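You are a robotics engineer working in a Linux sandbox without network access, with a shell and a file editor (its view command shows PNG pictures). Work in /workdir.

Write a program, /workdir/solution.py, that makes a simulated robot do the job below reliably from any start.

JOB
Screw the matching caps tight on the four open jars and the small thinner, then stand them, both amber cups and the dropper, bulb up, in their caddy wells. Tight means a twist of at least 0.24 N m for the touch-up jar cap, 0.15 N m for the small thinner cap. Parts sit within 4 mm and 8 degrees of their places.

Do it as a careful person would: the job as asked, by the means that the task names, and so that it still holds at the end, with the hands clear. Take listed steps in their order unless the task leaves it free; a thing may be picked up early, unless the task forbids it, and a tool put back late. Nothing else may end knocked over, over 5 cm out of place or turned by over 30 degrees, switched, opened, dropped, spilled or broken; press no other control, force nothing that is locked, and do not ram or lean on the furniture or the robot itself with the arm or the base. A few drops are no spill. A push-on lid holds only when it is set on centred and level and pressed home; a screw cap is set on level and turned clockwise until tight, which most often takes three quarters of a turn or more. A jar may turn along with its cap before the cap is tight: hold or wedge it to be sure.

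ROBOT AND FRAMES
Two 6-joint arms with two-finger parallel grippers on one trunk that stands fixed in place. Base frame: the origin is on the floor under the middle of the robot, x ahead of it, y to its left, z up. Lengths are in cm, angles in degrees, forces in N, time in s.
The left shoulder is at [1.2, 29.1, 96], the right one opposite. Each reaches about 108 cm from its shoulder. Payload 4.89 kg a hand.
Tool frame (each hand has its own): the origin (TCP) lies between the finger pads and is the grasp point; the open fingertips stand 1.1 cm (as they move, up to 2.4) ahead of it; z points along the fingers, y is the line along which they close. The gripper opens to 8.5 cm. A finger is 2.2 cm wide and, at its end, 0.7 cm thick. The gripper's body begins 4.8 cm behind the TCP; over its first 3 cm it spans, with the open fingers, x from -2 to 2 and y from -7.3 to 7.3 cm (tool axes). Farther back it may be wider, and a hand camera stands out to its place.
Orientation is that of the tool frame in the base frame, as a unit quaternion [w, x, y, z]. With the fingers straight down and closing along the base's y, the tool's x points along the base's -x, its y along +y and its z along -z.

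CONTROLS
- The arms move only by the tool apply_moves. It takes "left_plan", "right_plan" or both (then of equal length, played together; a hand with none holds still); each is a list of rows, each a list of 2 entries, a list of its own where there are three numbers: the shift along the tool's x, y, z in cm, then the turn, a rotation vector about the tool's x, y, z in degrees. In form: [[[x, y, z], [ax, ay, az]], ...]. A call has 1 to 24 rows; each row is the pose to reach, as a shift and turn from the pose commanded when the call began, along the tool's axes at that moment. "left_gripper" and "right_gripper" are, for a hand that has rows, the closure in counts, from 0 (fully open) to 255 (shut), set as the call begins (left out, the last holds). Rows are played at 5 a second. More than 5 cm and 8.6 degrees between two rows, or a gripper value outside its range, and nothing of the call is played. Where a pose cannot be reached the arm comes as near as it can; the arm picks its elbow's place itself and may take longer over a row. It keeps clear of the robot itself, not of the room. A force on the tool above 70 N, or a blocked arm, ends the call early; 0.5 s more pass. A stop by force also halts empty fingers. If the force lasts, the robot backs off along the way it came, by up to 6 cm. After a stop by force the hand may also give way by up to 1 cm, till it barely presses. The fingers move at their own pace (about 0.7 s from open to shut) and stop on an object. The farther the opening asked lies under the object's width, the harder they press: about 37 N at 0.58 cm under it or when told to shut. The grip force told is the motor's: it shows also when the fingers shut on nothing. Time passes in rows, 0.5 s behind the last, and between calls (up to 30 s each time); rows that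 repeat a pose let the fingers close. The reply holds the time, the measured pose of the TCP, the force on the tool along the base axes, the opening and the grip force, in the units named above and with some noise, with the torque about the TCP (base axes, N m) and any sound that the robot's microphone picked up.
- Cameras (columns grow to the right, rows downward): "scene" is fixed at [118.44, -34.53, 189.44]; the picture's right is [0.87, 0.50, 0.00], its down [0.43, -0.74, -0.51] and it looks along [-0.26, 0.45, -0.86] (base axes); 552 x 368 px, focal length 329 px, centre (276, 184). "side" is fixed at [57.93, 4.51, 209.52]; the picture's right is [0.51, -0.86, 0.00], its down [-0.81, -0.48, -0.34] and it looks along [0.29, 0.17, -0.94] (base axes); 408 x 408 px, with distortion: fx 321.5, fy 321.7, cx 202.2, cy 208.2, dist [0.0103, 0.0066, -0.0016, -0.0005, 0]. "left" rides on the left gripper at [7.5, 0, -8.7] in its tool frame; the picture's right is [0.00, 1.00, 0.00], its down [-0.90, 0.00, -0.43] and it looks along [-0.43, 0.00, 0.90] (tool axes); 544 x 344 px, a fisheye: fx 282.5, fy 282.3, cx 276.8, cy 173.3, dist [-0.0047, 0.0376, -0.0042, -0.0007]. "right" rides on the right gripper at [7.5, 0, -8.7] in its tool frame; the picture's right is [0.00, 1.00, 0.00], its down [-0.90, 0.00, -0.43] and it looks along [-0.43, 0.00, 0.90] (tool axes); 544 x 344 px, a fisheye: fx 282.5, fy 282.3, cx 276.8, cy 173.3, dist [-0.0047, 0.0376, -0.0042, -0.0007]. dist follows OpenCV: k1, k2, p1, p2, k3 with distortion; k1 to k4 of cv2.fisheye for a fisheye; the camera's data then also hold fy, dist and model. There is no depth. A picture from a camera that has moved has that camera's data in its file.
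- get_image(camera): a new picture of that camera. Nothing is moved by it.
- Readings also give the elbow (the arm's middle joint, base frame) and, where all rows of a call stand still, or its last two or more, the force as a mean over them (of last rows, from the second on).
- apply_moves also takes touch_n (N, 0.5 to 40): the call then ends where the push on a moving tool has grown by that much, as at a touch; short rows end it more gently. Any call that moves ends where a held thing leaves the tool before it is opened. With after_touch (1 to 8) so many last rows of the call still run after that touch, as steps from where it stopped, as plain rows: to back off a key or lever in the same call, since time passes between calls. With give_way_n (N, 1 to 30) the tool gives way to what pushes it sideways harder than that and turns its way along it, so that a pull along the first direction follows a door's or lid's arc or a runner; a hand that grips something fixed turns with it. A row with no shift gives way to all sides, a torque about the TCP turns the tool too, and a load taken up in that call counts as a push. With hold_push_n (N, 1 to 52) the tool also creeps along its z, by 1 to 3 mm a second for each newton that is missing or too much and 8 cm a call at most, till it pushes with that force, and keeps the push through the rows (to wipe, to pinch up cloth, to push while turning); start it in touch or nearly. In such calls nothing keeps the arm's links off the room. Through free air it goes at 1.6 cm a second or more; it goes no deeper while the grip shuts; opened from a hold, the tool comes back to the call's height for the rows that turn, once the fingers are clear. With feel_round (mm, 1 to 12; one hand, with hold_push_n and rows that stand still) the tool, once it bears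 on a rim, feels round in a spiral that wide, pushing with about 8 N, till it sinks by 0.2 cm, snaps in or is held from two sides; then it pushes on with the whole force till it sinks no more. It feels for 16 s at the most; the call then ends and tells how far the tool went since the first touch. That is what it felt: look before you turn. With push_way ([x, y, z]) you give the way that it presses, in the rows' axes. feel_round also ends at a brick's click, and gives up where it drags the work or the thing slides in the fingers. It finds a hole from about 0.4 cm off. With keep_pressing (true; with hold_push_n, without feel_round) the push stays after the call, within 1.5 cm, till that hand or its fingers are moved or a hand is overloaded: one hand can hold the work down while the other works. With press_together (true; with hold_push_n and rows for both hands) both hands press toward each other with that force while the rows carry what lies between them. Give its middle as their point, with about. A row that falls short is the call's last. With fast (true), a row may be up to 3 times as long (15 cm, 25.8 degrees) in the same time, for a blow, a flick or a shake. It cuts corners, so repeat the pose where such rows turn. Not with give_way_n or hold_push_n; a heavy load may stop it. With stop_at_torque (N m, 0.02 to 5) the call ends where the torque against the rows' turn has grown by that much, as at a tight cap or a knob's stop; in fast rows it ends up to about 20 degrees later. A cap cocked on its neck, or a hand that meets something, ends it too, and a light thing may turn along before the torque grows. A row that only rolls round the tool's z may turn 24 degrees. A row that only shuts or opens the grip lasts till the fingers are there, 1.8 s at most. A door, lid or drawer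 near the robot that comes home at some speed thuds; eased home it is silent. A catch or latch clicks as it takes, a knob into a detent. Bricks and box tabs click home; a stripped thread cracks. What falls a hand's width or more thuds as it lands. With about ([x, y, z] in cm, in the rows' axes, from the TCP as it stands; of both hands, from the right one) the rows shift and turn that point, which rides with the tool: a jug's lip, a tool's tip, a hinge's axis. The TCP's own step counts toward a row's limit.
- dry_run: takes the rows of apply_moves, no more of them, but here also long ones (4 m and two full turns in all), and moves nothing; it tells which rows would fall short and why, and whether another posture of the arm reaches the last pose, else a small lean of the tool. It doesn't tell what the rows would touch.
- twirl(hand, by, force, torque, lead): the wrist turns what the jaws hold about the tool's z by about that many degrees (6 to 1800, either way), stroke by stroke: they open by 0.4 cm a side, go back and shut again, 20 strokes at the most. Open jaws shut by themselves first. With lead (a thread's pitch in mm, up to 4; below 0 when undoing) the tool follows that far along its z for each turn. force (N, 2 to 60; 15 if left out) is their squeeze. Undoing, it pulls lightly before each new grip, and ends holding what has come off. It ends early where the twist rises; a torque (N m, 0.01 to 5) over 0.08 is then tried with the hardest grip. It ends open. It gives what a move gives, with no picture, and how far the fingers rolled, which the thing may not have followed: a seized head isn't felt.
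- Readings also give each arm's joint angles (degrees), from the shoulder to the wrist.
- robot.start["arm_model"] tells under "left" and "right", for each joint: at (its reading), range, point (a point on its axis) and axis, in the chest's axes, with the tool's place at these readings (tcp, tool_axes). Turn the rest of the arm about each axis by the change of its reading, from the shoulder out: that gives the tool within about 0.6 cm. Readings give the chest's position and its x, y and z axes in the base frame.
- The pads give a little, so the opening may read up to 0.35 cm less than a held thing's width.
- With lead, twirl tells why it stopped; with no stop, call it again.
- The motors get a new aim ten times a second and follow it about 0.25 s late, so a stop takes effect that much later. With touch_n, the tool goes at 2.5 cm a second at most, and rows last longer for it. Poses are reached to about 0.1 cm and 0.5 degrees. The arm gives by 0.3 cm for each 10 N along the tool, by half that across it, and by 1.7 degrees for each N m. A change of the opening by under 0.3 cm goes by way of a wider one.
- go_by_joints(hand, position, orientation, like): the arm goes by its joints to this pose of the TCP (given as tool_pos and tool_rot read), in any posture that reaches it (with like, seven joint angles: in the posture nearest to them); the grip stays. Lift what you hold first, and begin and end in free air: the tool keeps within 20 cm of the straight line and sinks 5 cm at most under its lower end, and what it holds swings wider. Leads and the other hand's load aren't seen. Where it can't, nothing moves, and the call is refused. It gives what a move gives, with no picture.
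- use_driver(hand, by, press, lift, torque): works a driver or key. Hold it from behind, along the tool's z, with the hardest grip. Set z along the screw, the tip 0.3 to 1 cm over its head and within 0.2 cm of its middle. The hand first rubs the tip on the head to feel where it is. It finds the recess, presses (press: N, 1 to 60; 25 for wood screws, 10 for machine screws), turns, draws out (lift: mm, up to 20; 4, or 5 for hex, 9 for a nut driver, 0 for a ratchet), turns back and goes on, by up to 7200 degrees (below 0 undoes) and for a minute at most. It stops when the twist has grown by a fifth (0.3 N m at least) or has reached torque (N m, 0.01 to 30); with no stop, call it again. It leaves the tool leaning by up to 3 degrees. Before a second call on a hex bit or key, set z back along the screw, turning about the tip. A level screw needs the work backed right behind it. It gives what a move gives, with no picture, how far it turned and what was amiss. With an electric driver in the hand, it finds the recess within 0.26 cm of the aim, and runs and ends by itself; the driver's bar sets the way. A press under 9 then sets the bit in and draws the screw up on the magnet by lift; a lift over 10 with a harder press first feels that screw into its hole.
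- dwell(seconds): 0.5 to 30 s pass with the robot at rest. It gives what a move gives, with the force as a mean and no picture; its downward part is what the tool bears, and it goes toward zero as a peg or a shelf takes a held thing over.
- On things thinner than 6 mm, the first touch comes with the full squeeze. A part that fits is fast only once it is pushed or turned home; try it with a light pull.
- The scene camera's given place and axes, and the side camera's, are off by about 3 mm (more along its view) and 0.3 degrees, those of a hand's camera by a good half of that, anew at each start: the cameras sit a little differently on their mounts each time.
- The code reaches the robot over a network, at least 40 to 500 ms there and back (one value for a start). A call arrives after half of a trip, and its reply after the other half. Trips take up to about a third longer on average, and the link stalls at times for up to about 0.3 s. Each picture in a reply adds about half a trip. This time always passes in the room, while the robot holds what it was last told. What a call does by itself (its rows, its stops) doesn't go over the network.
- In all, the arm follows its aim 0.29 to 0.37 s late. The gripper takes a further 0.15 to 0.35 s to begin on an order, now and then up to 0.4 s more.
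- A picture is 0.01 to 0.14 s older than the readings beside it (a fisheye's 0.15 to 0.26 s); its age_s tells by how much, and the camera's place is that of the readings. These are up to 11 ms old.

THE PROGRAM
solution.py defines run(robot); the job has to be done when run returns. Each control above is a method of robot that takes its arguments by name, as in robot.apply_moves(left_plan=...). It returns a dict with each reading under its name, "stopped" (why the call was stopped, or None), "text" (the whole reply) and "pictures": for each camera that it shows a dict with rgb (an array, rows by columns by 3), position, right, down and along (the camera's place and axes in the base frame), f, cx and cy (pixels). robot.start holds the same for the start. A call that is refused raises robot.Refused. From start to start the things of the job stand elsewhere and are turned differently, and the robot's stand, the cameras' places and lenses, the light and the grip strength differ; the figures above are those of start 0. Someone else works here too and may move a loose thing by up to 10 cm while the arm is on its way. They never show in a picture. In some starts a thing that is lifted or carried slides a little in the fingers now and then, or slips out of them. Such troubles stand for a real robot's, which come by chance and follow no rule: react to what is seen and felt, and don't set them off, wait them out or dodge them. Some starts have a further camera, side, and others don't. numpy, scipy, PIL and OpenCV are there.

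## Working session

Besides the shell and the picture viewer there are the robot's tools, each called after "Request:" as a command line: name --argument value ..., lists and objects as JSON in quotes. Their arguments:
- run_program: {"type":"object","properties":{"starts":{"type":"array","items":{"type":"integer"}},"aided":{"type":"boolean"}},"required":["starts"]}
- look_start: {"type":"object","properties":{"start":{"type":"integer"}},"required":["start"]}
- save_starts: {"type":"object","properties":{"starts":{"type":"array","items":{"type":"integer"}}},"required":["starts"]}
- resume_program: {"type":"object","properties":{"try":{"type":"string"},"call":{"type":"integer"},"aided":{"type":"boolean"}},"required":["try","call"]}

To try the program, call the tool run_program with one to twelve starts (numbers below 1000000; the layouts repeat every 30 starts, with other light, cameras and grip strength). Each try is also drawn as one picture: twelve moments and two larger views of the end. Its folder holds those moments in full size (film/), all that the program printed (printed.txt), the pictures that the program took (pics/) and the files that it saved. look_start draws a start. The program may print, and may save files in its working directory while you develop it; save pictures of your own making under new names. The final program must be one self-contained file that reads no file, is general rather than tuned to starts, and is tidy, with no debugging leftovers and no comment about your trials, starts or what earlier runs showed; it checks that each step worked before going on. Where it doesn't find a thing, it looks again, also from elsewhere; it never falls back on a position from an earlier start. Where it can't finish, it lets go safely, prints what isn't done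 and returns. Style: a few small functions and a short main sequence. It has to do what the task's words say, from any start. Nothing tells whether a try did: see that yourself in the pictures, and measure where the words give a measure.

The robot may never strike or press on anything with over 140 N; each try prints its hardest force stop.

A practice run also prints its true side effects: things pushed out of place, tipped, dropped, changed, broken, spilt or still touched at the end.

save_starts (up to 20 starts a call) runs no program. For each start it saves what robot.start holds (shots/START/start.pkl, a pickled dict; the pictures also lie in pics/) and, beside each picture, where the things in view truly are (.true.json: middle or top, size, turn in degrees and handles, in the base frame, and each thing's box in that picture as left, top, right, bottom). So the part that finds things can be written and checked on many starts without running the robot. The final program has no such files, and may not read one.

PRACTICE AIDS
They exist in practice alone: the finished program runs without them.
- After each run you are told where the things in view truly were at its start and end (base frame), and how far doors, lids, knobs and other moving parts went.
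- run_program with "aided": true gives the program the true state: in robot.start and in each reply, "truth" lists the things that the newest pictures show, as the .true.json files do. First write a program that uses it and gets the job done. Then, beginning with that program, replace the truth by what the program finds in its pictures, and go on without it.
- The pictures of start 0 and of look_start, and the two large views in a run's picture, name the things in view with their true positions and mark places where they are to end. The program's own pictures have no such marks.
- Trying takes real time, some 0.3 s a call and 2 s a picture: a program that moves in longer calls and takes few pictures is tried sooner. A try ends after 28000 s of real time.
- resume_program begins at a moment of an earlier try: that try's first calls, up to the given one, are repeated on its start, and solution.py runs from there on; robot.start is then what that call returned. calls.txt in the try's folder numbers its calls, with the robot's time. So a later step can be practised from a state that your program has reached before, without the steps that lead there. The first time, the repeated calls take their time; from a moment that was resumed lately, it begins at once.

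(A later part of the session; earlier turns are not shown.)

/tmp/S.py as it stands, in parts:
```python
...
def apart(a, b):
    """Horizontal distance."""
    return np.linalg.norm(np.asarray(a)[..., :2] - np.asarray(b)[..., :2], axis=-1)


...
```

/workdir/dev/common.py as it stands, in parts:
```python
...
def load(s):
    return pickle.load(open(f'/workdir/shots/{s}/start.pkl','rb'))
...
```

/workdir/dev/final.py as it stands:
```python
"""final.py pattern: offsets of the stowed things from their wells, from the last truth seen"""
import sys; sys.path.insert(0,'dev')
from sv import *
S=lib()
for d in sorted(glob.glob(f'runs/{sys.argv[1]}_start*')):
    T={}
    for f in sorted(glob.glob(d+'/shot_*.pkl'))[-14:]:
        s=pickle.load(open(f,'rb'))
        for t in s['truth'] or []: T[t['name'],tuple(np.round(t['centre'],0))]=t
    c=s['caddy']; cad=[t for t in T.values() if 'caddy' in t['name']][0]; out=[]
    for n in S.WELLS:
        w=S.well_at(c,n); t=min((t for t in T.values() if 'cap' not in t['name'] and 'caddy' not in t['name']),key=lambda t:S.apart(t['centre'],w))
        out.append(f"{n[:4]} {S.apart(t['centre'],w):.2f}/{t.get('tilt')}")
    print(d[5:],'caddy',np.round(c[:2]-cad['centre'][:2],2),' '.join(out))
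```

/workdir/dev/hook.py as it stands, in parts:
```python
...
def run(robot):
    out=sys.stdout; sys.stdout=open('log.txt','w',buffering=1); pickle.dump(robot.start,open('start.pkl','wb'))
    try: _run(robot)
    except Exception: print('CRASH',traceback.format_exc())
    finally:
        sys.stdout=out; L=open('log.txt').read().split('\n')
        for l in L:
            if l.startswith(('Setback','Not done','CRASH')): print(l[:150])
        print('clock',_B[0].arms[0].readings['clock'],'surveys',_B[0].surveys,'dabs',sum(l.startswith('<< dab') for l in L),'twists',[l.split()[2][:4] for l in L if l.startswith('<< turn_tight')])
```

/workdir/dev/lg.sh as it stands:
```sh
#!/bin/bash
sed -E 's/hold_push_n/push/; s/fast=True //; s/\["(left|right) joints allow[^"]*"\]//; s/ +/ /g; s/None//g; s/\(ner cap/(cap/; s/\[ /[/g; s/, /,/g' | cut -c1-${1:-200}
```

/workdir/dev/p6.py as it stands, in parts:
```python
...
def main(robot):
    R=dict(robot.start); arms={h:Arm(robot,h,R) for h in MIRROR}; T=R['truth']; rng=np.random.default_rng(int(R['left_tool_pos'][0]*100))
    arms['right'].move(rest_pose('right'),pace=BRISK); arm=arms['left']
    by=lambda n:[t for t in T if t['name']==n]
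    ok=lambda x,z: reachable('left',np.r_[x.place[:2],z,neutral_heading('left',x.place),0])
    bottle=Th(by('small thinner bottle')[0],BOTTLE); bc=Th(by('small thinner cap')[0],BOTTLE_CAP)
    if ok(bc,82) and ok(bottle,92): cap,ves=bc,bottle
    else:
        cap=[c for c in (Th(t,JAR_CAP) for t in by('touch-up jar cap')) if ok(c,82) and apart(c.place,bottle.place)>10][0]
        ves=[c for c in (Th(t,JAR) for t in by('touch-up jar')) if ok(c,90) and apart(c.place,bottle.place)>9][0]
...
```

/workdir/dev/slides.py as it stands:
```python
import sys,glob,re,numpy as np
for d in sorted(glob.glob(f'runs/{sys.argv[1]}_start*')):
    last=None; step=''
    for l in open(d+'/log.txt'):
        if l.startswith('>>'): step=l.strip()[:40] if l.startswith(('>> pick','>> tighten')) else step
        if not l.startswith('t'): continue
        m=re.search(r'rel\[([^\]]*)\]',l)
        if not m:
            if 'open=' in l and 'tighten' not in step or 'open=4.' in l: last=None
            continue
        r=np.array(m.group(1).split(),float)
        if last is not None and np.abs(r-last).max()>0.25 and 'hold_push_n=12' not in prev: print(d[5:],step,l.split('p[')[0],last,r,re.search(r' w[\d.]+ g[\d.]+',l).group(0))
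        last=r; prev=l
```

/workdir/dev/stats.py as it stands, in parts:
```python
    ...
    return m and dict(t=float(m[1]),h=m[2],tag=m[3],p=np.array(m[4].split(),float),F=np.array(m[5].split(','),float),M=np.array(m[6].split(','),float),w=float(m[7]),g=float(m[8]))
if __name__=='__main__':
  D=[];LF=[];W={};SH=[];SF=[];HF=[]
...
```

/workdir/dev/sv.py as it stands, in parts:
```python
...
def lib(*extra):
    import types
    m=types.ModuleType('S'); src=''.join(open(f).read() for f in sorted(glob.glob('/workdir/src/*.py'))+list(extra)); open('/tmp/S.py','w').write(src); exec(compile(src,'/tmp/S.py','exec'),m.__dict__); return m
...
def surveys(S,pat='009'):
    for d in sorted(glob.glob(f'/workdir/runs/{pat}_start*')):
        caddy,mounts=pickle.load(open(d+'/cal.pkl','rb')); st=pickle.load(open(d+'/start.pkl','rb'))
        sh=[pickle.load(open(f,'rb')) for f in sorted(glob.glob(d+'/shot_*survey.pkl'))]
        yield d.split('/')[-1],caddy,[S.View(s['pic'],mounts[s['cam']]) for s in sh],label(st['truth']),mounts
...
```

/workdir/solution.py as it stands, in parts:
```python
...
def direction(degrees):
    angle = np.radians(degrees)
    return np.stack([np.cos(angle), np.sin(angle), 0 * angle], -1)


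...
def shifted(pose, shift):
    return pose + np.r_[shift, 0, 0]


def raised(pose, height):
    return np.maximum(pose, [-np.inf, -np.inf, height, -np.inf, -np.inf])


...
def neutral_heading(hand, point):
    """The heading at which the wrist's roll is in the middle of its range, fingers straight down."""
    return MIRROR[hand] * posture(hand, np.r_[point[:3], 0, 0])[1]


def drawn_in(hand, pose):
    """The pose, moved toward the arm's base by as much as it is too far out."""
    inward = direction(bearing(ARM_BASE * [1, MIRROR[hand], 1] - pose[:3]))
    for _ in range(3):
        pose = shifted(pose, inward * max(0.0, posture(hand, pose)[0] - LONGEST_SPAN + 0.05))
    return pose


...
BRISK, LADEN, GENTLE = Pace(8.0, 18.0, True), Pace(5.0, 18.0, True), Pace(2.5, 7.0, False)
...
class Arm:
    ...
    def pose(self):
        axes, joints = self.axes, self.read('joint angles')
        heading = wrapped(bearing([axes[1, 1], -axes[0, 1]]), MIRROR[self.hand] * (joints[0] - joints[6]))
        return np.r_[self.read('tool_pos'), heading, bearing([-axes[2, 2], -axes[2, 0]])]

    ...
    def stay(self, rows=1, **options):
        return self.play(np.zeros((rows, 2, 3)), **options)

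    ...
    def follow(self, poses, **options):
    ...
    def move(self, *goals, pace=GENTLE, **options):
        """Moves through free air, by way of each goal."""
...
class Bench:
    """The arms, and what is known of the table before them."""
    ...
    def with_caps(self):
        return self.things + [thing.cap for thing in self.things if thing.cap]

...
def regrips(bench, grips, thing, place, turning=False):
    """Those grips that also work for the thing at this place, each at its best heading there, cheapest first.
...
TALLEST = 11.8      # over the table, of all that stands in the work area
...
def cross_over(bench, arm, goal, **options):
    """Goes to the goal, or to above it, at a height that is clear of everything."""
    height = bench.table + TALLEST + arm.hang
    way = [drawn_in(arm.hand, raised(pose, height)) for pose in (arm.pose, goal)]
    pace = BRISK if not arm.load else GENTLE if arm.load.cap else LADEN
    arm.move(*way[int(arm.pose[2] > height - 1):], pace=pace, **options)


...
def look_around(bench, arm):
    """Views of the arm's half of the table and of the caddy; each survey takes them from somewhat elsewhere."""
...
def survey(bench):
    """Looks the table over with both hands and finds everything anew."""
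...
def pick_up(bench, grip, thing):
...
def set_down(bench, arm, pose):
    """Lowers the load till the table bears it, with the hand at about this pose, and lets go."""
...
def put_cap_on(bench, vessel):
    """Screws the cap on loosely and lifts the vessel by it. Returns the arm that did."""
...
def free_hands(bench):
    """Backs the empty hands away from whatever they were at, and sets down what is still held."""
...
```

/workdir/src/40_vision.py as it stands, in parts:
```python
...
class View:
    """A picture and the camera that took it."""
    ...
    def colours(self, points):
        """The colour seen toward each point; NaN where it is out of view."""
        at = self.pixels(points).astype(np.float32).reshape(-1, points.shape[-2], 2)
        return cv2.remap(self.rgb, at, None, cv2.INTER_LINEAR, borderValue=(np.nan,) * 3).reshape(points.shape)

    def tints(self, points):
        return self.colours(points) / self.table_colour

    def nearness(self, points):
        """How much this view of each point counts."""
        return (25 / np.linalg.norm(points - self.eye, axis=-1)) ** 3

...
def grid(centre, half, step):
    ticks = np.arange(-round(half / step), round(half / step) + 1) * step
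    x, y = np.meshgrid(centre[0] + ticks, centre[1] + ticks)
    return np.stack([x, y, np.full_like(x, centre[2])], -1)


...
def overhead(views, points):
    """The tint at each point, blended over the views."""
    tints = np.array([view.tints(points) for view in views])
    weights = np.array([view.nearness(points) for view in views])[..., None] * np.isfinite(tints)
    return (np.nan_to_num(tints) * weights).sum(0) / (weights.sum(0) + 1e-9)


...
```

```bash
cd /workdir; grep -n -B12 -A3 "slipped out" runs/018_start20/log.txt | dev/lg.sh 330; python3 dev/slides.py 018 | cut -c1-200; python3 dev/final.py 018; grep -c straighten runs/018_start*/log.txt | tr '\n' ' '
```

```text
667->> pick_up ('black jar','left tilt 0 head 5 cost 0.0')
668-t969.0 l n7 p[85.06 35.4 91.62 5.04 -0.23] F[-0.4,0.0,-0.5] M[0.01,0.06,-0.01] w4.71 g0.0 [(jar [82.9 35.3 76.4] -129.0 0) (jar cap [82.9 35.3 78.3] -74.0 0)]
669-SHOT 61 look_again
670-<< confirm ('black jar',array([82.88,35.14,74.32]),array([82.94,35.21,74.32]),('jar',array([0.04,-0.09])),[np.float64(1.74),np.float64(1.74)],np.float64(0.0)) cpu0.0
671->> grasp black jar
672-t970.7 l open=4.8 n3 p[82.95 35.15 88.37 4.93 0.24] F[0.7,0.6,-1.1] M[0.02,-0.02,0.0] w4.71 g0.0 [(jar [82.9 35.3 76.4] -129.0 0) (jar cap [82.9 35.3 78.3] -74.0 0)]
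673-t972.1 l touch_n=4 n1 p[82.95 35.17 86.71 4.93 -0.25] F[-0.2,0.4,-0.7] M[-0.03,0.01,0.01] w4.71 g0.1 [(jar [82.9 35.3 76.4] -129.0 0) (jar cap [82.9 35.3 78.3] -74.0 0)]
674-t974.6 l touch_n=4 n5 p[82.91 35.02 82.55 4.93 0.12] F[-0.1,0.6,0.3] M[0.03,0.01,0.01] w4.71 g0.0 [(jar [82.9 35.3 76.4] -129.0 0) (jar cap [82.9 35.3 78.3] -74.0 0)]
675-t976.7 l touch_n=4 n7 p[83.06 35.26 80.77 4.93 0.12] F[-1.1,-0.1,-0.4] M[0.01,0.01,0.0] w4.71 g0.1 [(jar [82.9 35.3 76.4] -129.0 0) (jar cap [82.9 35.3 78.3] -74.0 0)]
676-t978.1 l open=0.0 n1 p[83.06 35.25 80.79 4.93 0.12] F[-0.7,0.2,-0.3] M[0.03,0.01,-0.01] w3.26 g28.6 [(jar [82.9 35.2 76.4] -129.0 0) (jar cap [82.9 35.2 78.3] -74.0 0)]
677-t979.5 l n3 p[82.95 35.46 86.74 4.93 -0.13] F[0.1,0.5,-0.2] M[0.0,0.01,-0.01] w3.26 g29.6 rel[0.2 -0. 2.4] [(jar [82.7 35.4 82.4] -129.0 1) (jar cap [82.7 35.4 84.3] -74.0 1)]
678-t981.8 l n8 p[81.94 23.48 93.44 51.95 0.41] F[0.1,-0.3,0.8] M[0.01,0.01,0.02] w0.01 g23.3 stopped in row 8 (left hand): the held thing left the tool; the commanded pose is now the measured one ['heard: thud'] [(jar [86.3 26.5 75.7] -144.0 89) (jar cap [87.4 25.0 75.7] -126.0 89)]
679:Setback: the black jar slipped out of the fingers.
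680-t984.0 l n7 p[85.06 41.09 98.64 -20.85 0.02] F[-0.9,-0.1,-0.7] M[0.01,0.0,0.03] w0.01 g23.1 []
681-SHOT 62 look_around
682-t985.8 l n4 p[96.82 38.03 97.88 -10.29 15. ] F[0.1,0.1,0.0] M[0.01,0.0,0.02] w0.01 g23.2 []
018_start20 >> pick_up ('blue cap', 'left tilt 0 hea t628.0 l fast=True n17  [-0.1 -0.   2.4] [-0.1 -0.   2. ]  w3.29 g29.1
018_start20 caddy [ 0.07 -0.02] blue 0.11/0 red  0.10/0 silv 0.20/0 blac 4.96/0 drop 0.38/4 firs 0.13/0 seco 0.13/0 thin 0.16/0
018_start21 caddy [ 0.09 -0.04] blue 0.11/0 red  0.11/0 silv 0.16/0 blac 0.18/0 drop 0.02/0 firs 0.12/0 seco 0.12/0 thin 0.13/0
018_start22 caddy [-0.05  0.04] blue 0.12/0 red  0.09/0 silv 0.20/0 blac 0.13/0 drop 0.10/0 firs 0.10/0 seco 0.02/0 thin 0.20/0
018_start23 caddy [0.02 0.05] blue 0.12/0 red  0.11/0 silv 0.06/0 blac 0.02/0 drop 0.10/0 firs 0.17/0 seco 0.13/0 thin 0.07/0
018_start24 caddy [-0.05 -0.03] blue 0.10/0 red  0.14/0 silv 0.19/0 blac 0.07/0 drop 0.35/4 firs 0.06/0 seco 0.12/0 thin 0.10/0
018_start25 caddy [ 0.08 -0.06] blue 0.19/0 red  0.10/0 silv 0.03/0 blac 0.13/0 drop 0.05/0 firs 0.17/0 seco 0.09/0 thin 0.28/0
018_start26 caddy [ 0.03 -0.01] blue 0.06/0 red  0.02/0 silv 0.14/0 blac 0.11/0 drop 0.18/1 firs 0.08/0 seco 0.12/0 thin 0.13/0
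018_start27 caddy [ 0.11 -0.08] blue 0.03/0 red  0.03/0 silv 0.07/0 blac 0.09/0 drop 0.02/0 firs 0.01/0 seco 0.09/0 thin 0.07/0
018_start28 caddy [-0.05  0.03] blue 0.28/0 red  0.23/0 silv 0.05/0 blac 0.08/0 drop 0.25/4 firs 0.21/0 seco 0.23/0 thin 0.17/0
018_start29 caddy [-0.    0.05] blue 0.04/0 red  0.06/0 silv 0.15/0 blac 0.15/0 drop 0.03/0 firs 0.14/0 seco 0.23/0 thin 0.20/0
runs/018_start20/log.txt:1 runs/018_start21/log.txt:1 runs/018_start22/log.txt:0 runs/018_start23/log.txt:0 runs/018_start24/log.txt:0 runs/018_start25/log.txt:1 runs/018_start26/log.txt:0 runs/018_start27/log.txt:0 runs/018_start28/log.txt:0 runs/018_start29/log.txt:0 
```

```bash
cd /workdir; grep "<< calibrate" -A2 runs/018_start20/log.txt | grep -oE "^<< calibrate.{0,110}" | cut -c1-130; cat > dev/exp_fall.py <<'E'


def run(robot):
    bench=Bench(robot); survey(bench)
    rng=np.random.default_rng(int(abs(robot.start['left_tool_pos'][0])*1000)+int(bench.caddy[0]*100))
    vessels=sorted([t for t in bench.things if t.cap],key=lambda v:rng.random())
    for v in vessels[:NCLOSE]:
        try:
            arm=put_cap_on(bench,v); set_down(bench,arm,arm.origin)
        except Setback as s: print('Setback',s); free_hands(bench); survey(bench)
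    how={}
    for t in sorted(bench.with_caps(),key=lambda t:-t.shape.height):
        if t.cap and rng.random()<0.7: continue
        mode=rng.choice(['speed','tilt','flip'],p=[.4,.35,.25] if t.shape.height<4.5 else [.6,.4,0])
        try:
            grips=regrips(bench,bench.grips((-45,-30) if mode=='flip' else (0,15)),t,t.place) or regrips(bench,bench.grips(),t,t.place)
            if not grips: continue
            g=grips[0]; arm=g.arm; place=t.place; pick_up(bench,g,t)
            top=raised(arm.pose,bench.table+TALLEST+arm.hang); cross_over(bench,arm,top)
            if mode!='speed':
                n=neutral_heading(arm.hand,top)
                cross_over(bench,arm,np.r_[top[:3],n+rng.uniform(-40,40),0])
                arm.move(np.r_[top[:2],max(top[2],93 if mode=='flip' else 0),arm.pose[3],100 if mode=='flip' else rng.uniform(25,50)],pace=LADEN)
            arm.load=None; p=arm.pose; way=direction(rng.uniform(0,360))
            if mode=='speed':
                arm.move(drawn_in(arm.hand,shifted(p,-6*way)))
                arm.follow([drawn_in(arm.hand,shifted(p,way*d)) for d in (-3,0,3,6,9)],opening=7,fast=True)
            else: arm.stay(4,opening=7)
            arm.move(np.r_[drawn_in(arm.hand,np.r_[arm.pose[:2],98,arm.pose[3],0])],pace=BRISK)
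            how[t.name]=str(mode)
        except Setback as s: print('Setback',s); free_hands(bench)
    robot.dwell(seconds=5)
    print('Not done',how)
    for a in bench.arms: look_around(bench,a)
    pickle.dump([(t.name,t.cap is not None) for t in bench.things],open('state.pkl','wb'))
E
(cat src/*.py dev/exp_fall.py; echo "NCLOSE=3"; cat dev/hook.py) > solution.py; python3 -m py_compile solution.py; rm -rf __pycache__
```

```text
<< calibrate (array([ 85.67,  10.32,  76.4 , -12.  ]), (array([ 85.89,   9.96,  76.61, -14.11]), {'left': array([-0.16,  0
<< calibrate (array([ 85.89,   9.96,  76.61, -14.11]), (array([ 85.88,   9.94,  76.72, -14.12]), {'left': array([-0.12,  0
<< calibrate (array([ 85.88,   9.94,  76.72, -14.12]), (array([ 85.98,   9.97,  76.58, -13.82]), {'left': array([-0.22,  0
<< calibrate (array([ 85.98,   9.97,  76.58, -13.82]), (array([ 85.92,   9.98,  76.56, -13.79]), {'left': array([-0.25,  0
<< calibrate (array([ 85.92,   9.98,  76.56, -13.79]), (array([ 85.99,   9.96,  76.64, -13.85]), {'left': array([-0.16,  0
<< calibrate (array([ 85.99,   9.96,  76.64, -13.85]), (array([ 85.97,   9.98,  76.56, -13.66]), {'left': array([-0.18,  0
<< calibrate (array([ 85.97,   9.98,  76.56, -13.66]), (array([ 85.94,   9.95,  76.65, -13.86]), {'left': array([-0.23,  0
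```

Request:
run_program --starts '[24,25,28,29]' --aided true

```text
start 24: the program ran to its end; ended at 502 s after 283 calls; force stops 0; side effects: spilled 6 ml or g; something was spilt; picture: runs/019_start24/film.png
truly, at the start (base frame, cm): paint caddy middle [80.3, 2.8, 75.2], turned -88.0 degrees; touch-up jar middle [69.5, 23.5, 76.4], turned 180.0 degrees; touch-up jar middle [68.3, 35.9, 76.4], turned -79.0 degrees; touch-up jar middle [78.9, 20.5, 76.4], turned -43.0 degrees; touch-up jar middle [81.7, 30.8, 76.4], turned -155.0 degrees; small thinner bottle middle [92.6, -3.2, 78.8], turned 180.0 degrees; amber measuring cup middle [82.0, -14.0, 75.9], turned -98.0 degrees; amber measuring cup middle [75.2, -25.5, 75.9], turned -118.0 degrees; paint dropper middle [68.5, 3.2, 74.5], turned -5.0 degrees; touch-up jar cap middle [69.8, -11.7, 74.8], turned 28.0 degrees; touch-up jar cap middle [69.3, 16.7, 74.8], turned -61.0 degrees; touch-up jar cap middle [84.9, -26.6, 74.8], turned -47.0 degrees; touch-up jar cap middle [75.4, -18.6, 74.8], turned 103.0 degrees; small thinner cap middle [67.7, -18.8, 74.8], turned 156.0 degrees; art brush middle [94.0, 12.0, 74.5], turned -82.0 degrees
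truly, at the end (base frame, cm): paint caddy middle [80.3, 2.8, 75.2], turned -88.0 degrees; touch-up jar middle [69.2, 24.2, 76.4], turned 173.0 degrees; touch-up jar middle [73.4, 30.5, 75.7], turned -144.0 degrees; touch-up jar middle [73.8, -22.5, 75.7], turned -129.0 degrees; touch-up jar middle [78.2, 23.1, 75.5], turned 123.0 degrees; small thinner bottle middle [67.5, 20.2, 76.0], turned -132.0 degrees; amber measuring cup middle [101.9, -58.5, 1.8], turned -175.0 degrees; amber measuring cup middle [80.6, -29.1, 75.9], turned -142.0 degrees; paint dropper middle [78.8, -14.7, 74.5], turned -152.0 degrees; touch-up jar cap middle [69.9, -6.4, 74.8], turned -136.0 degrees; touch-up jar cap middle [74.5, 28.8, 75.7], turned -144.0 degrees; touch-up jar cap middle [75.4, -23.8, 75.6], turned 50.0 degrees; touch-up jar cap middle [75.4, -18.6, 74.8], turned 103.0 degrees; small thinner cap middle [64.2, 23.1, 76.0], turned 48.0 degrees; art brush middle [94.0, 12.0, 74.5], turned -82.0 degrees; left model wing middle [93.2, -17.0, 74.7], turned -90.0 degrees
truly, parts that move: kitchen scale tare button slides from 0 (shut) to 2 (open) mm: -0 at the start, -0 to -0 on the way, -0 at the end
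Setback the first cup is not where it was
Setback the fingers met something on their way down to the blue cap
Not done {'dropper': 'tilt', 'thinner': 'tilt', 'red jar': 'tilt', 'silver jar': 'speed', 'blue jar': 'speed', 'second cup': 'tilt', 'black cap': 'fli
clock 501.5 surveys 1 dabs 7 twists []

start 25: the program ran to its end; ended at 427 s after 252 calls; force stops 0; side effects: cp blue cap on the floor; picture: runs/019_start25/film.png
truly, at the start (base frame, cm): paint caddy middle [78.2, 6.8, 75.2], turned -94.0 degrees; touch-up jar middle [79.6, 36.9, 76.4], turned 177.0 degrees; touch-up jar middle [67.4, 40.1, 76.4], turned -158.0 degrees; touch-up jar middle [70.9, 24.9, 76.4], turned -47.0 degrees; touch-up jar middle [93.3, 31.8, 76.4], turned 13.0 degrees; small thinner bottle middle [78.5, 29.9, 78.8], turned 82.0 degrees; amber measuring cup middle [84.7, -9.9, 75.9], turned -80.0 degrees; amber measuring cup middle [79.5, -16.8, 75.9], turned -1.0 degrees; paint dropper middle [68.5, 8.2, 74.5], turned -5.0 degrees; touch-up jar cap middle [82.3, -23.4, 74.8], turned 6.0 degrees; touch-up jar cap middle [76.5, -10.0, 74.8], turned 56.0 degrees; touch-up jar cap middle [66.5, -17.3, 74.8], turned 147.0 degrees; touch-up jar cap middle [72.7, -21.7, 74.8], turned 107.0 degrees; small thinner cap middle [85.5, 23.0, 74.8], turned -105.0 degrees; left model wing middle [93.2, -12.0, 74.7], turned -90.0 degrees; art brush middle [94.0, 17.0, 74.5], turned -82.0 degrees
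truly, at the end (base frame, cm): paint caddy middle [78.2, 6.8, 75.2], turned -94.0 degrees; touch-up jar middle [79.6, 36.9, 76.4], turned 177.0 degrees; touch-up jar middle [68.5, 36.3, 76.4], turned 180.0 degrees; touch-up jar middle [80.1, 25.5, 75.7], turned -77.0 degrees; touch-up jar middle [93.3, 31.8, 76.4], turned 13.0 degrees; small thinner bottle middle [79.1, 30.3, 78.8], turned 63.0 degrees; amber measuring cup middle [70.7, -7.1, 75.8], turned 118.0 degrees; amber measuring cup middle [96.2, -11.4, 76.1], turned -2.0 degrees; paint dropper middle [71.1, 14.0, 74.5], turned -170.0 degrees; touch-up jar cap middle [82.1, -23.3, 74.8], turned 5.0 degrees; touch-up jar cap middle [68.5, 36.3, 78.5], turned -52.0 degrees; touch-up jar cap middle [82.2, 25.9, 75.7], turned 103.0 degrees; touch-up jar cap middle [104.4, -37.7, 0.8], turned 171.0 degrees; small thinner cap middle [79.1, 30.3, 83.2], turned 125.0 degrees; art brush middle [94.0, 17.0, 74.5], turned -82.0 degrees; left model wing middle [93.2, -12.0, 74.7], turned -90.0 degrees
truly, parts that move: kitchen scale tare button slides from 0 (shut) to 2 (open) mm: -0 at the start, -0 to -0 on the way, -0 at the end
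Setback the left hand did not arrive: stopped in row 8 (left hand): the arm was blocked (forearm on something outside); the commanded pose is now the 
Not done {'dropper': 'speed', 'thinner': 'speed', 'red jar': 'speed', 'silver jar': 'speed', 'first cup': 'speed', 'second cup': 'tilt', 'blue cap': '
clock 426.8 surveys 1 dabs 6 twists []

start 28: the program ran to its end; ended at 479 s after 266 calls; force stops 0; side effects: cp silver cap on the floor; spilled 6 ml or g; something was spilt; picture: runs/019_start28/film.png
truly, at the start (base frame, cm): paint caddy middle [63.8, 3.0, 75.2], turned -90.0 degrees; touch-up jar middle [56.6, 17.5, 76.4], turned -68.0 degrees; touch-up jar middle [63.1, 27.1, 76.4], turned -3.0 degrees; touch-up jar middle [81.6, 27.0, 76.4], turned -86.0 degrees; touch-up jar middle [71.8, 17.5, 76.4], turned -12.0 degrees; small thinner bottle middle [58.3, 37.2, 78.8], turned 125.0 degrees; amber measuring cup middle [57.4, -11.9, 75.9], turned 173.0 degrees; amber measuring cup middle [65.8, -18.8, 75.9], turned -8.0 degrees; paint dropper middle [53.5, 3.2, 74.5], turned -5.0 degrees; touch-up jar cap middle [57.6, -24.7, 74.8], turned 42.0 degrees; touch-up jar cap middle [50.9, -24.4, 74.8], turned 41.0 degrees; touch-up jar cap middle [58.3, -18.4, 74.8], turned -24.0 degrees; touch-up jar cap middle [73.5, 1.0, 74.8], turned 6.0 degrees; small thinner cap middle [75.6, -4.8, 74.8], turned -18.0 degrees; left model wing middle [78.2, -17.0, 74.7], turned -90.0 degrees; kitchen scale tare button middle [86.8, -21.1, 75.9], slid to -0.0 (shut 0.0, open 0.2)
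truly, at the end (base frame, cm): paint caddy middle [63.8, 3.0, 75.2], turned -90.0 degrees; touch-up jar middle [56.8, 25.9, 75.7], turned -16.0 degrees; touch-up jar middle [63.1, 27.1, 76.4], turned -3.0 degrees; touch-up jar middle [78.6, 23.7, 75.5], turned -48.0 degrees; touch-up jar middle [69.5, 15.7, 75.7], turned -96.0 degrees; small thinner bottle middle [67.1, 44.6, 76.0], turned 131.0 degrees; amber measuring cup middle [57.1, -12.1, 75.9], turned 172.0 degrees; amber measuring cup middle [79.4, -67.1, 1.8], turned 57.0 degrees; paint dropper middle [54.1, 9.2, 74.5], turned 28.0 degrees; touch-up jar cap middle [57.4, 27.8, 75.7], turned -17.0 degrees; touch-up jar cap middle [42.0, -30.1, 0.8], turned 177.0 degrees; touch-up jar cap middle [65.5, -28.8, 74.8], turned 34.0 degrees; touch-up jar cap middle [67.5, 15.9, 75.7], turned 84.0 degrees; small thinner cap middle [70.3, 47.7, 76.0], turned -46.0 degrees; art brush middle [77.8, 11.4, 74.5], turned -56.0 degrees; left model wing middle [78.2, -17.0, 74.7], turned -90.0 degrees
truly, parts that move: kitchen scale tare button slides from 0 (shut) to 2 (open) mm: -0 at the start, -0 to -0 on the way, -0 at the end
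Setback the left hand did not arrive: stopped in row 8 (left hand): the arm was blocked (forearm on something outside); the commanded pose is now the 
Not done {'dropper': 'speed', 'thinner': 'tilt', 'blue jar': 'tilt', 'black jar': 'speed', 'red jar': 'tilt', 'second cup': 'tilt', 'red cap': 'tilt',
clock 478.7 surveys 1 dabs 6 twists []

start 29: the program ran to its end; ended at 541 s after 287 calls; force stops 0; side effects: cp dropper on the floor; paint brush was pushed out of place; picture: runs/019_start29/film.png
truly, at the start (base frame, cm): paint caddy middle [83.8, 3.0, 75.2], turned -90.0 degrees; touch-up jar middle [74.6, 25.3, 76.4], turned 89.0 degrees; touch-up jar middle [83.3, 33.5, 76.4], turned 106.0 degrees; touch-up jar middle [73.4, 17.2, 76.4], turned -174.0 degrees; touch-up jar middle [82.0, 23.8, 76.4], turned -59.0 degrees; small thinner bottle middle [94.4, 27.4, 78.8], turned -174.0 degrees; amber measuring cup middle [93.6, -4.2, 75.9], turned -2.0 degrees; amber measuring cup middle [73.9, -23.6, 75.9], turned -89.0 degrees; paint dropper middle [73.5, 3.2, 74.5], turned -5.0 degrees; touch-up jar cap middle [88.9, -13.7, 74.8], turned -84.0 degrees; touch-up jar cap middle [72.7, -10.7, 74.8], turned 14.0 degrees; touch-up jar cap middle [87.9, -21.1, 74.8], turned -17.0 degrees; touch-up jar cap middle [81.3, -18.1, 74.8], turned -104.0 degrees; small thinner cap middle [93.2, 2.8, 74.8], turned -135.0 degrees; art brush middle [99.0, 12.0, 74.5], turned -82.0 degrees
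truly, at the end (base frame, cm): paint caddy middle [83.8, 3.0, 75.2], turned -90.0 degrees; touch-up jar middle [74.4, 25.1, 76.4], turned 89.0 degrees; touch-up jar middle [77.6, 30.2, 75.7], turned 132.0 degrees; touch-up jar middle [72.6, 16.1, 76.4], turned 177.0 degrees; touch-up jar middle [82.0, 23.8, 76.4], turned -59.0 degrees; small thinner bottle middle [89.6, 26.2, 78.8], turned 177.0 degrees; amber measuring cup middle [94.8, 3.1, 75.8], turned -11.0 degrees; amber measuring cup middle [92.4, -19.3, 75.9], turned -91.0 degrees; paint dropper middle [42.0, -9.2, 0.5], turned 17.0 degrees; touch-up jar cap middle [88.8, -13.7, 74.8], turned -84.0 degrees; touch-up jar cap middle [76.1, 28.8, 75.7], turned -48.0 degrees; touch-up jar cap middle [72.6, 16.1, 78.5], turned -134.0 degrees; touch-up jar cap middle [81.2, -18.1, 74.8], turned -104.0 degrees; small thinner cap middle [101.0, 8.0, 74.8], turned -3.0 degrees; art brush middle [98.3, 12.0, 74.4], turned -85.0 degrees; left model wing middle [98.3, -17.0, 74.7], turned -90.0 degrees
truly, parts that move: kitchen scale tare button slides from 0 (shut) to 2 (open) mm: -0 at the start, -0 to -0 on the way, -0 at the end
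Setback the fingers did not close on the thinner cap
Setback the left hand did not arrive: stopped in row 8 (left hand): the arm was blocked (forearm on something outside); the commanded pose is now the 
Setback the left hand did not arrive: stopped in row 8 (left hand): the arm was blocked (forearm on something outside); the commanded pose is now the 
Not done {'dropper': 'tilt', 'thinner': 'speed', 'red jar': 'speed', 'silver jar': 'speed', 'first cup': 'tilt', 'second cup': 'tilt', 'thinner cap': 
clock 540.6 surveys 2 dabs 4 twists []
```

```bash
cd /workdir; cat > dev/fall.py <<'E'
import sys; sys.path.insert(0,'dev')
from sv import *
def fallen_sets(S,pats=('019_start*','018_start20')):
    for pat in pats:
        for d in sorted(glob.glob('/workdir/runs/'+pat)):
            fs=sorted(glob.glob(d+'/shot_*look_around.pkl')); sh=[pickle.load(open(f,'rb')) for f in fs[-14:]]
            T={}
            for s in sh:
                for t in s['truth']: T[t['name'],tuple(np.round(t['centre'],0))]=t
            T=[t for t in T.values() if t['centre'][2]>70]
            yield d.split('/')[-1],sh[0]['caddy'],[S.View(s['pic'],s['mount']) for s in sh],T,sh
if __name__=='__main__':
    S=lib(); ims=[]
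    for name,c,V,T,sh in fallen_sets(S):
        print(name,[(t['name'].replace('touch-up ','')[-10:],t['centre'],t['tilt']) for t in T if t['tilt']>5 and not ('cap' in t['name'] and t['centre'][2]>75.4)])
        P=S.grid(np.r_[c[:2],75.6],42,0.12)[:,170:-150]
        ims.append(np.clip(S.overhead(V,P)*190,0,255).astype(np.uint8))
    cv2.imwrite('/tmp/f.png',np.hstack(ims[:4])[...,::-1])
E
python3 dev/fall.py
```

```text
Traceback (most recent call last):
  File "/workdir/dev/fall.py", line 15, in <module>
    print(name,[(t['name'].replace('touch-up ','')[-10:],t['centre'],t['tilt']) for t in T if t['tilt']>5 and not ('cap' in t['name'] and t['centre'][2]>75.4)])
                                                                                              ~^^^^^^^^
KeyError: 'tilt'
```

View /tmp/f.png

```text
The path /tmp/f.png does not exist. Please provide a valid path.
```

```bash
cd /workdir; sed -i "s/if t\['centre'\]\[2\]>70\]/if t['centre'][2]>70 and 'tilt' in t]/" dev/fall.py; python3 dev/fall.py | sed "s/'//g; s/,//g"
```

```text
019_start24 [(jar [73.4 30.5 75.7] 90) (jar [73.8 -22.5 75.7] 90) (jar [78.2 23.1 75.5] 94) (ner bottle [67.5 20.2 76.0] 91) (nt dropper [78.8 -14.7 74.5] 88) (jar cap [69.9 -6.4 74.8] 180) (nt stirrer [91.4 40.5 74.2] 22) (nt stirrer [95.1 41.5 74.2] 22)]
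019_start25 [(jar [80.1 25.5 75.7] 90) (suring cup [70.7 -7.1 75.8] 82) (suring cup [96.2 -11.4 76.1] 7) (nt dropper [71.1 14.0 74.5] 88) (nt stirrer [91.4 45.4 74.2] 22) (nt stirrer [95.1 46.4 74.2] 22)]
019_start28 [(jar [56.8 25.9 75.7] 90) (jar [78.6 23.7 75.5] 94) (jar [69.5 15.7 75.7] 90) (ner bottle [67.1 44.6 76.0] 91) (nt dropper [54.1 9.2 74.5] 88) (jar cap [65.5 -28.8 74.8] 180) (nt stirrer [76.4 40.4 74.2] 22) (nt stirrer [80.1 41.4 74.2] 22)]
019_start29 [(jar [77.6 30.2 75.7] 90) (suring cup [94.8 3.1 75.8] 82) (suring cup [92.4 -19.3 75.9] 81) (hinner cap [101.0 8.0 74.8] 180) (nt stirrer [96.4 40.4 74.2] 22) (nt stirrer [100.1 41.4 74.2] 22) (art brush [98.3 12.0 74.4] 72)]
018_start20 [(jar [86.3 26.5 75.7] 89) (nt stirrer [96.4 45.4 74.2] 22) (nt stirrer [100.1 46.4 74.2] 22)]
```

View /tmp/f.png

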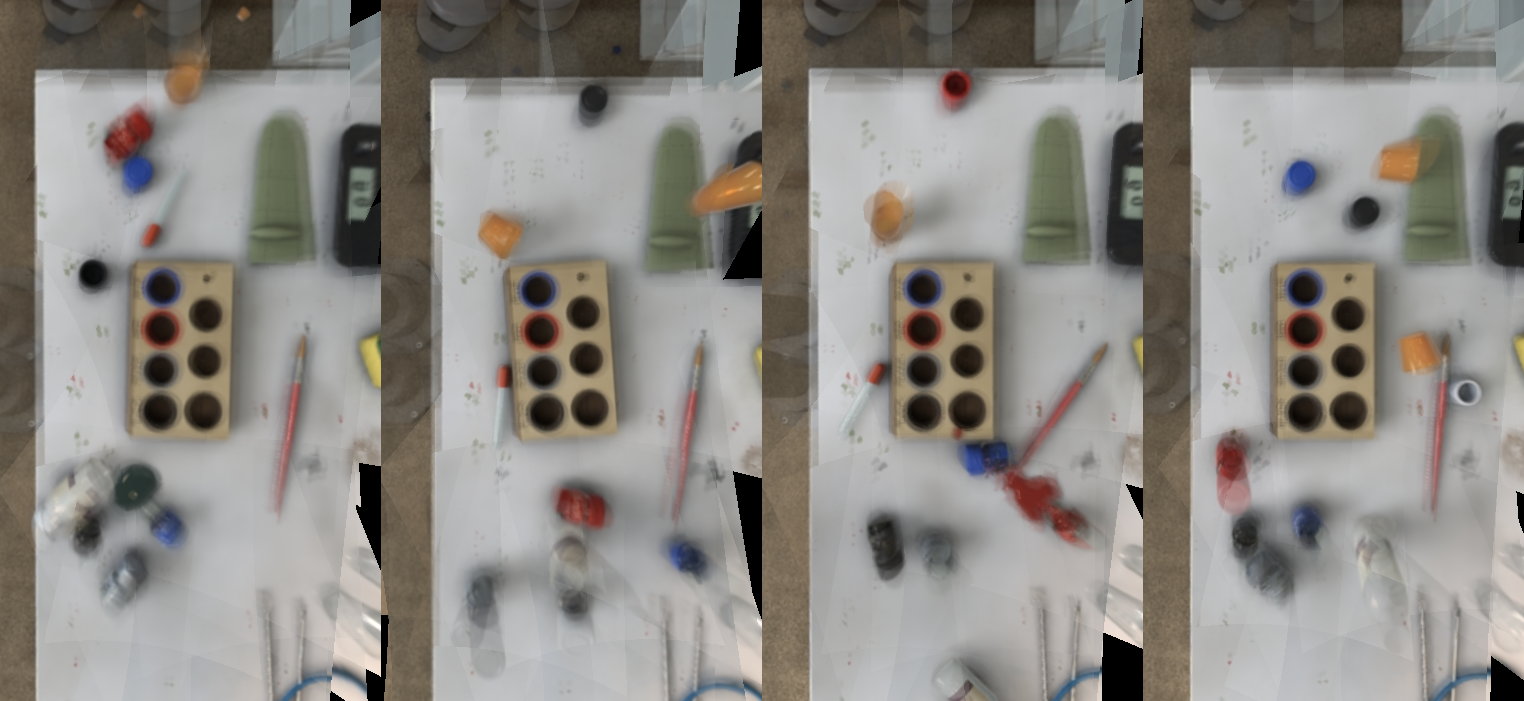

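```bash
cd /workdir; cat > dev/fall2.py <<'E'
import sys; sys.path.insert(0,'dev')
from fall import *
S=lib(); cols=[]
for name,c,V,T,sh in fallen_sets(S):
    for t in T:
        if 70<t['tilt']<110 and any(k in t['name'] for k in ('jar','bottle','cup')) and 'cap' not in t['name']:
            p=np.array(t['centre']); P=S.grid(p,7,0.11)
            o=sorted([v for v in V if np.isfinite(v.colours(p[None]+np.array([[0,0,0],[3,0,0],[-3,0,0],[0,3,0],[0,-3,0]]))).all()],key=lambda v:-v.nearness(p))
            cols.append(np.vstack([np.clip(np.nan_to_num(x)*190,0,255).astype(np.uint8) for x in (S.overhead(V,P),o[0].tints(P),o[-1 if len(o)<2 else 1].tints(P))]))
            print(name,t['name'],t['yaw'],len(o),[round(float(np.degrees(np.arctan2(S.apart(v.eye,p),v.eye[2]-p[2])))) for v in o[:3]])
cv2.imwrite('/tmp/f.png',np.hstack(cols)[...,::-1])
E
python3 dev/fall2.py
```

```text
019_start24 touch-up jar -144.0 5 [21, 32, 48]
019_start24 touch-up jar -129.0 5 [20, 46, 30]
019_start24 touch-up jar 123.0 10 [44, 37, 38]
019_start24 small thinner bottle -132.0 4 [49, 15, 26]
019_start25 touch-up jar -77.0 7 [47, 37, 36]
019_start25 amber measuring cup 118.0 5 [46, 22, 31]
019_start28 touch-up jar -16.0 6 [42, 25, 26]
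019_start28 touch-up jar -48.0 4 [28, 29, 58]
019_start28 touch-up jar -96.0 7 [30, 47, 29]
019_start28 small thinner bottle 131.0 2 [17, 44]
019_start29 touch-up jar 132.0 5 [18, 35, 50]
019_start29 amber measuring cup -11.0 8 [24, 25, 52]
019_start29 amber measuring cup -91.0 5 [54, 42, 26]
018_start20 touch-up jar -144.0 8 [43, 29, 29]
```

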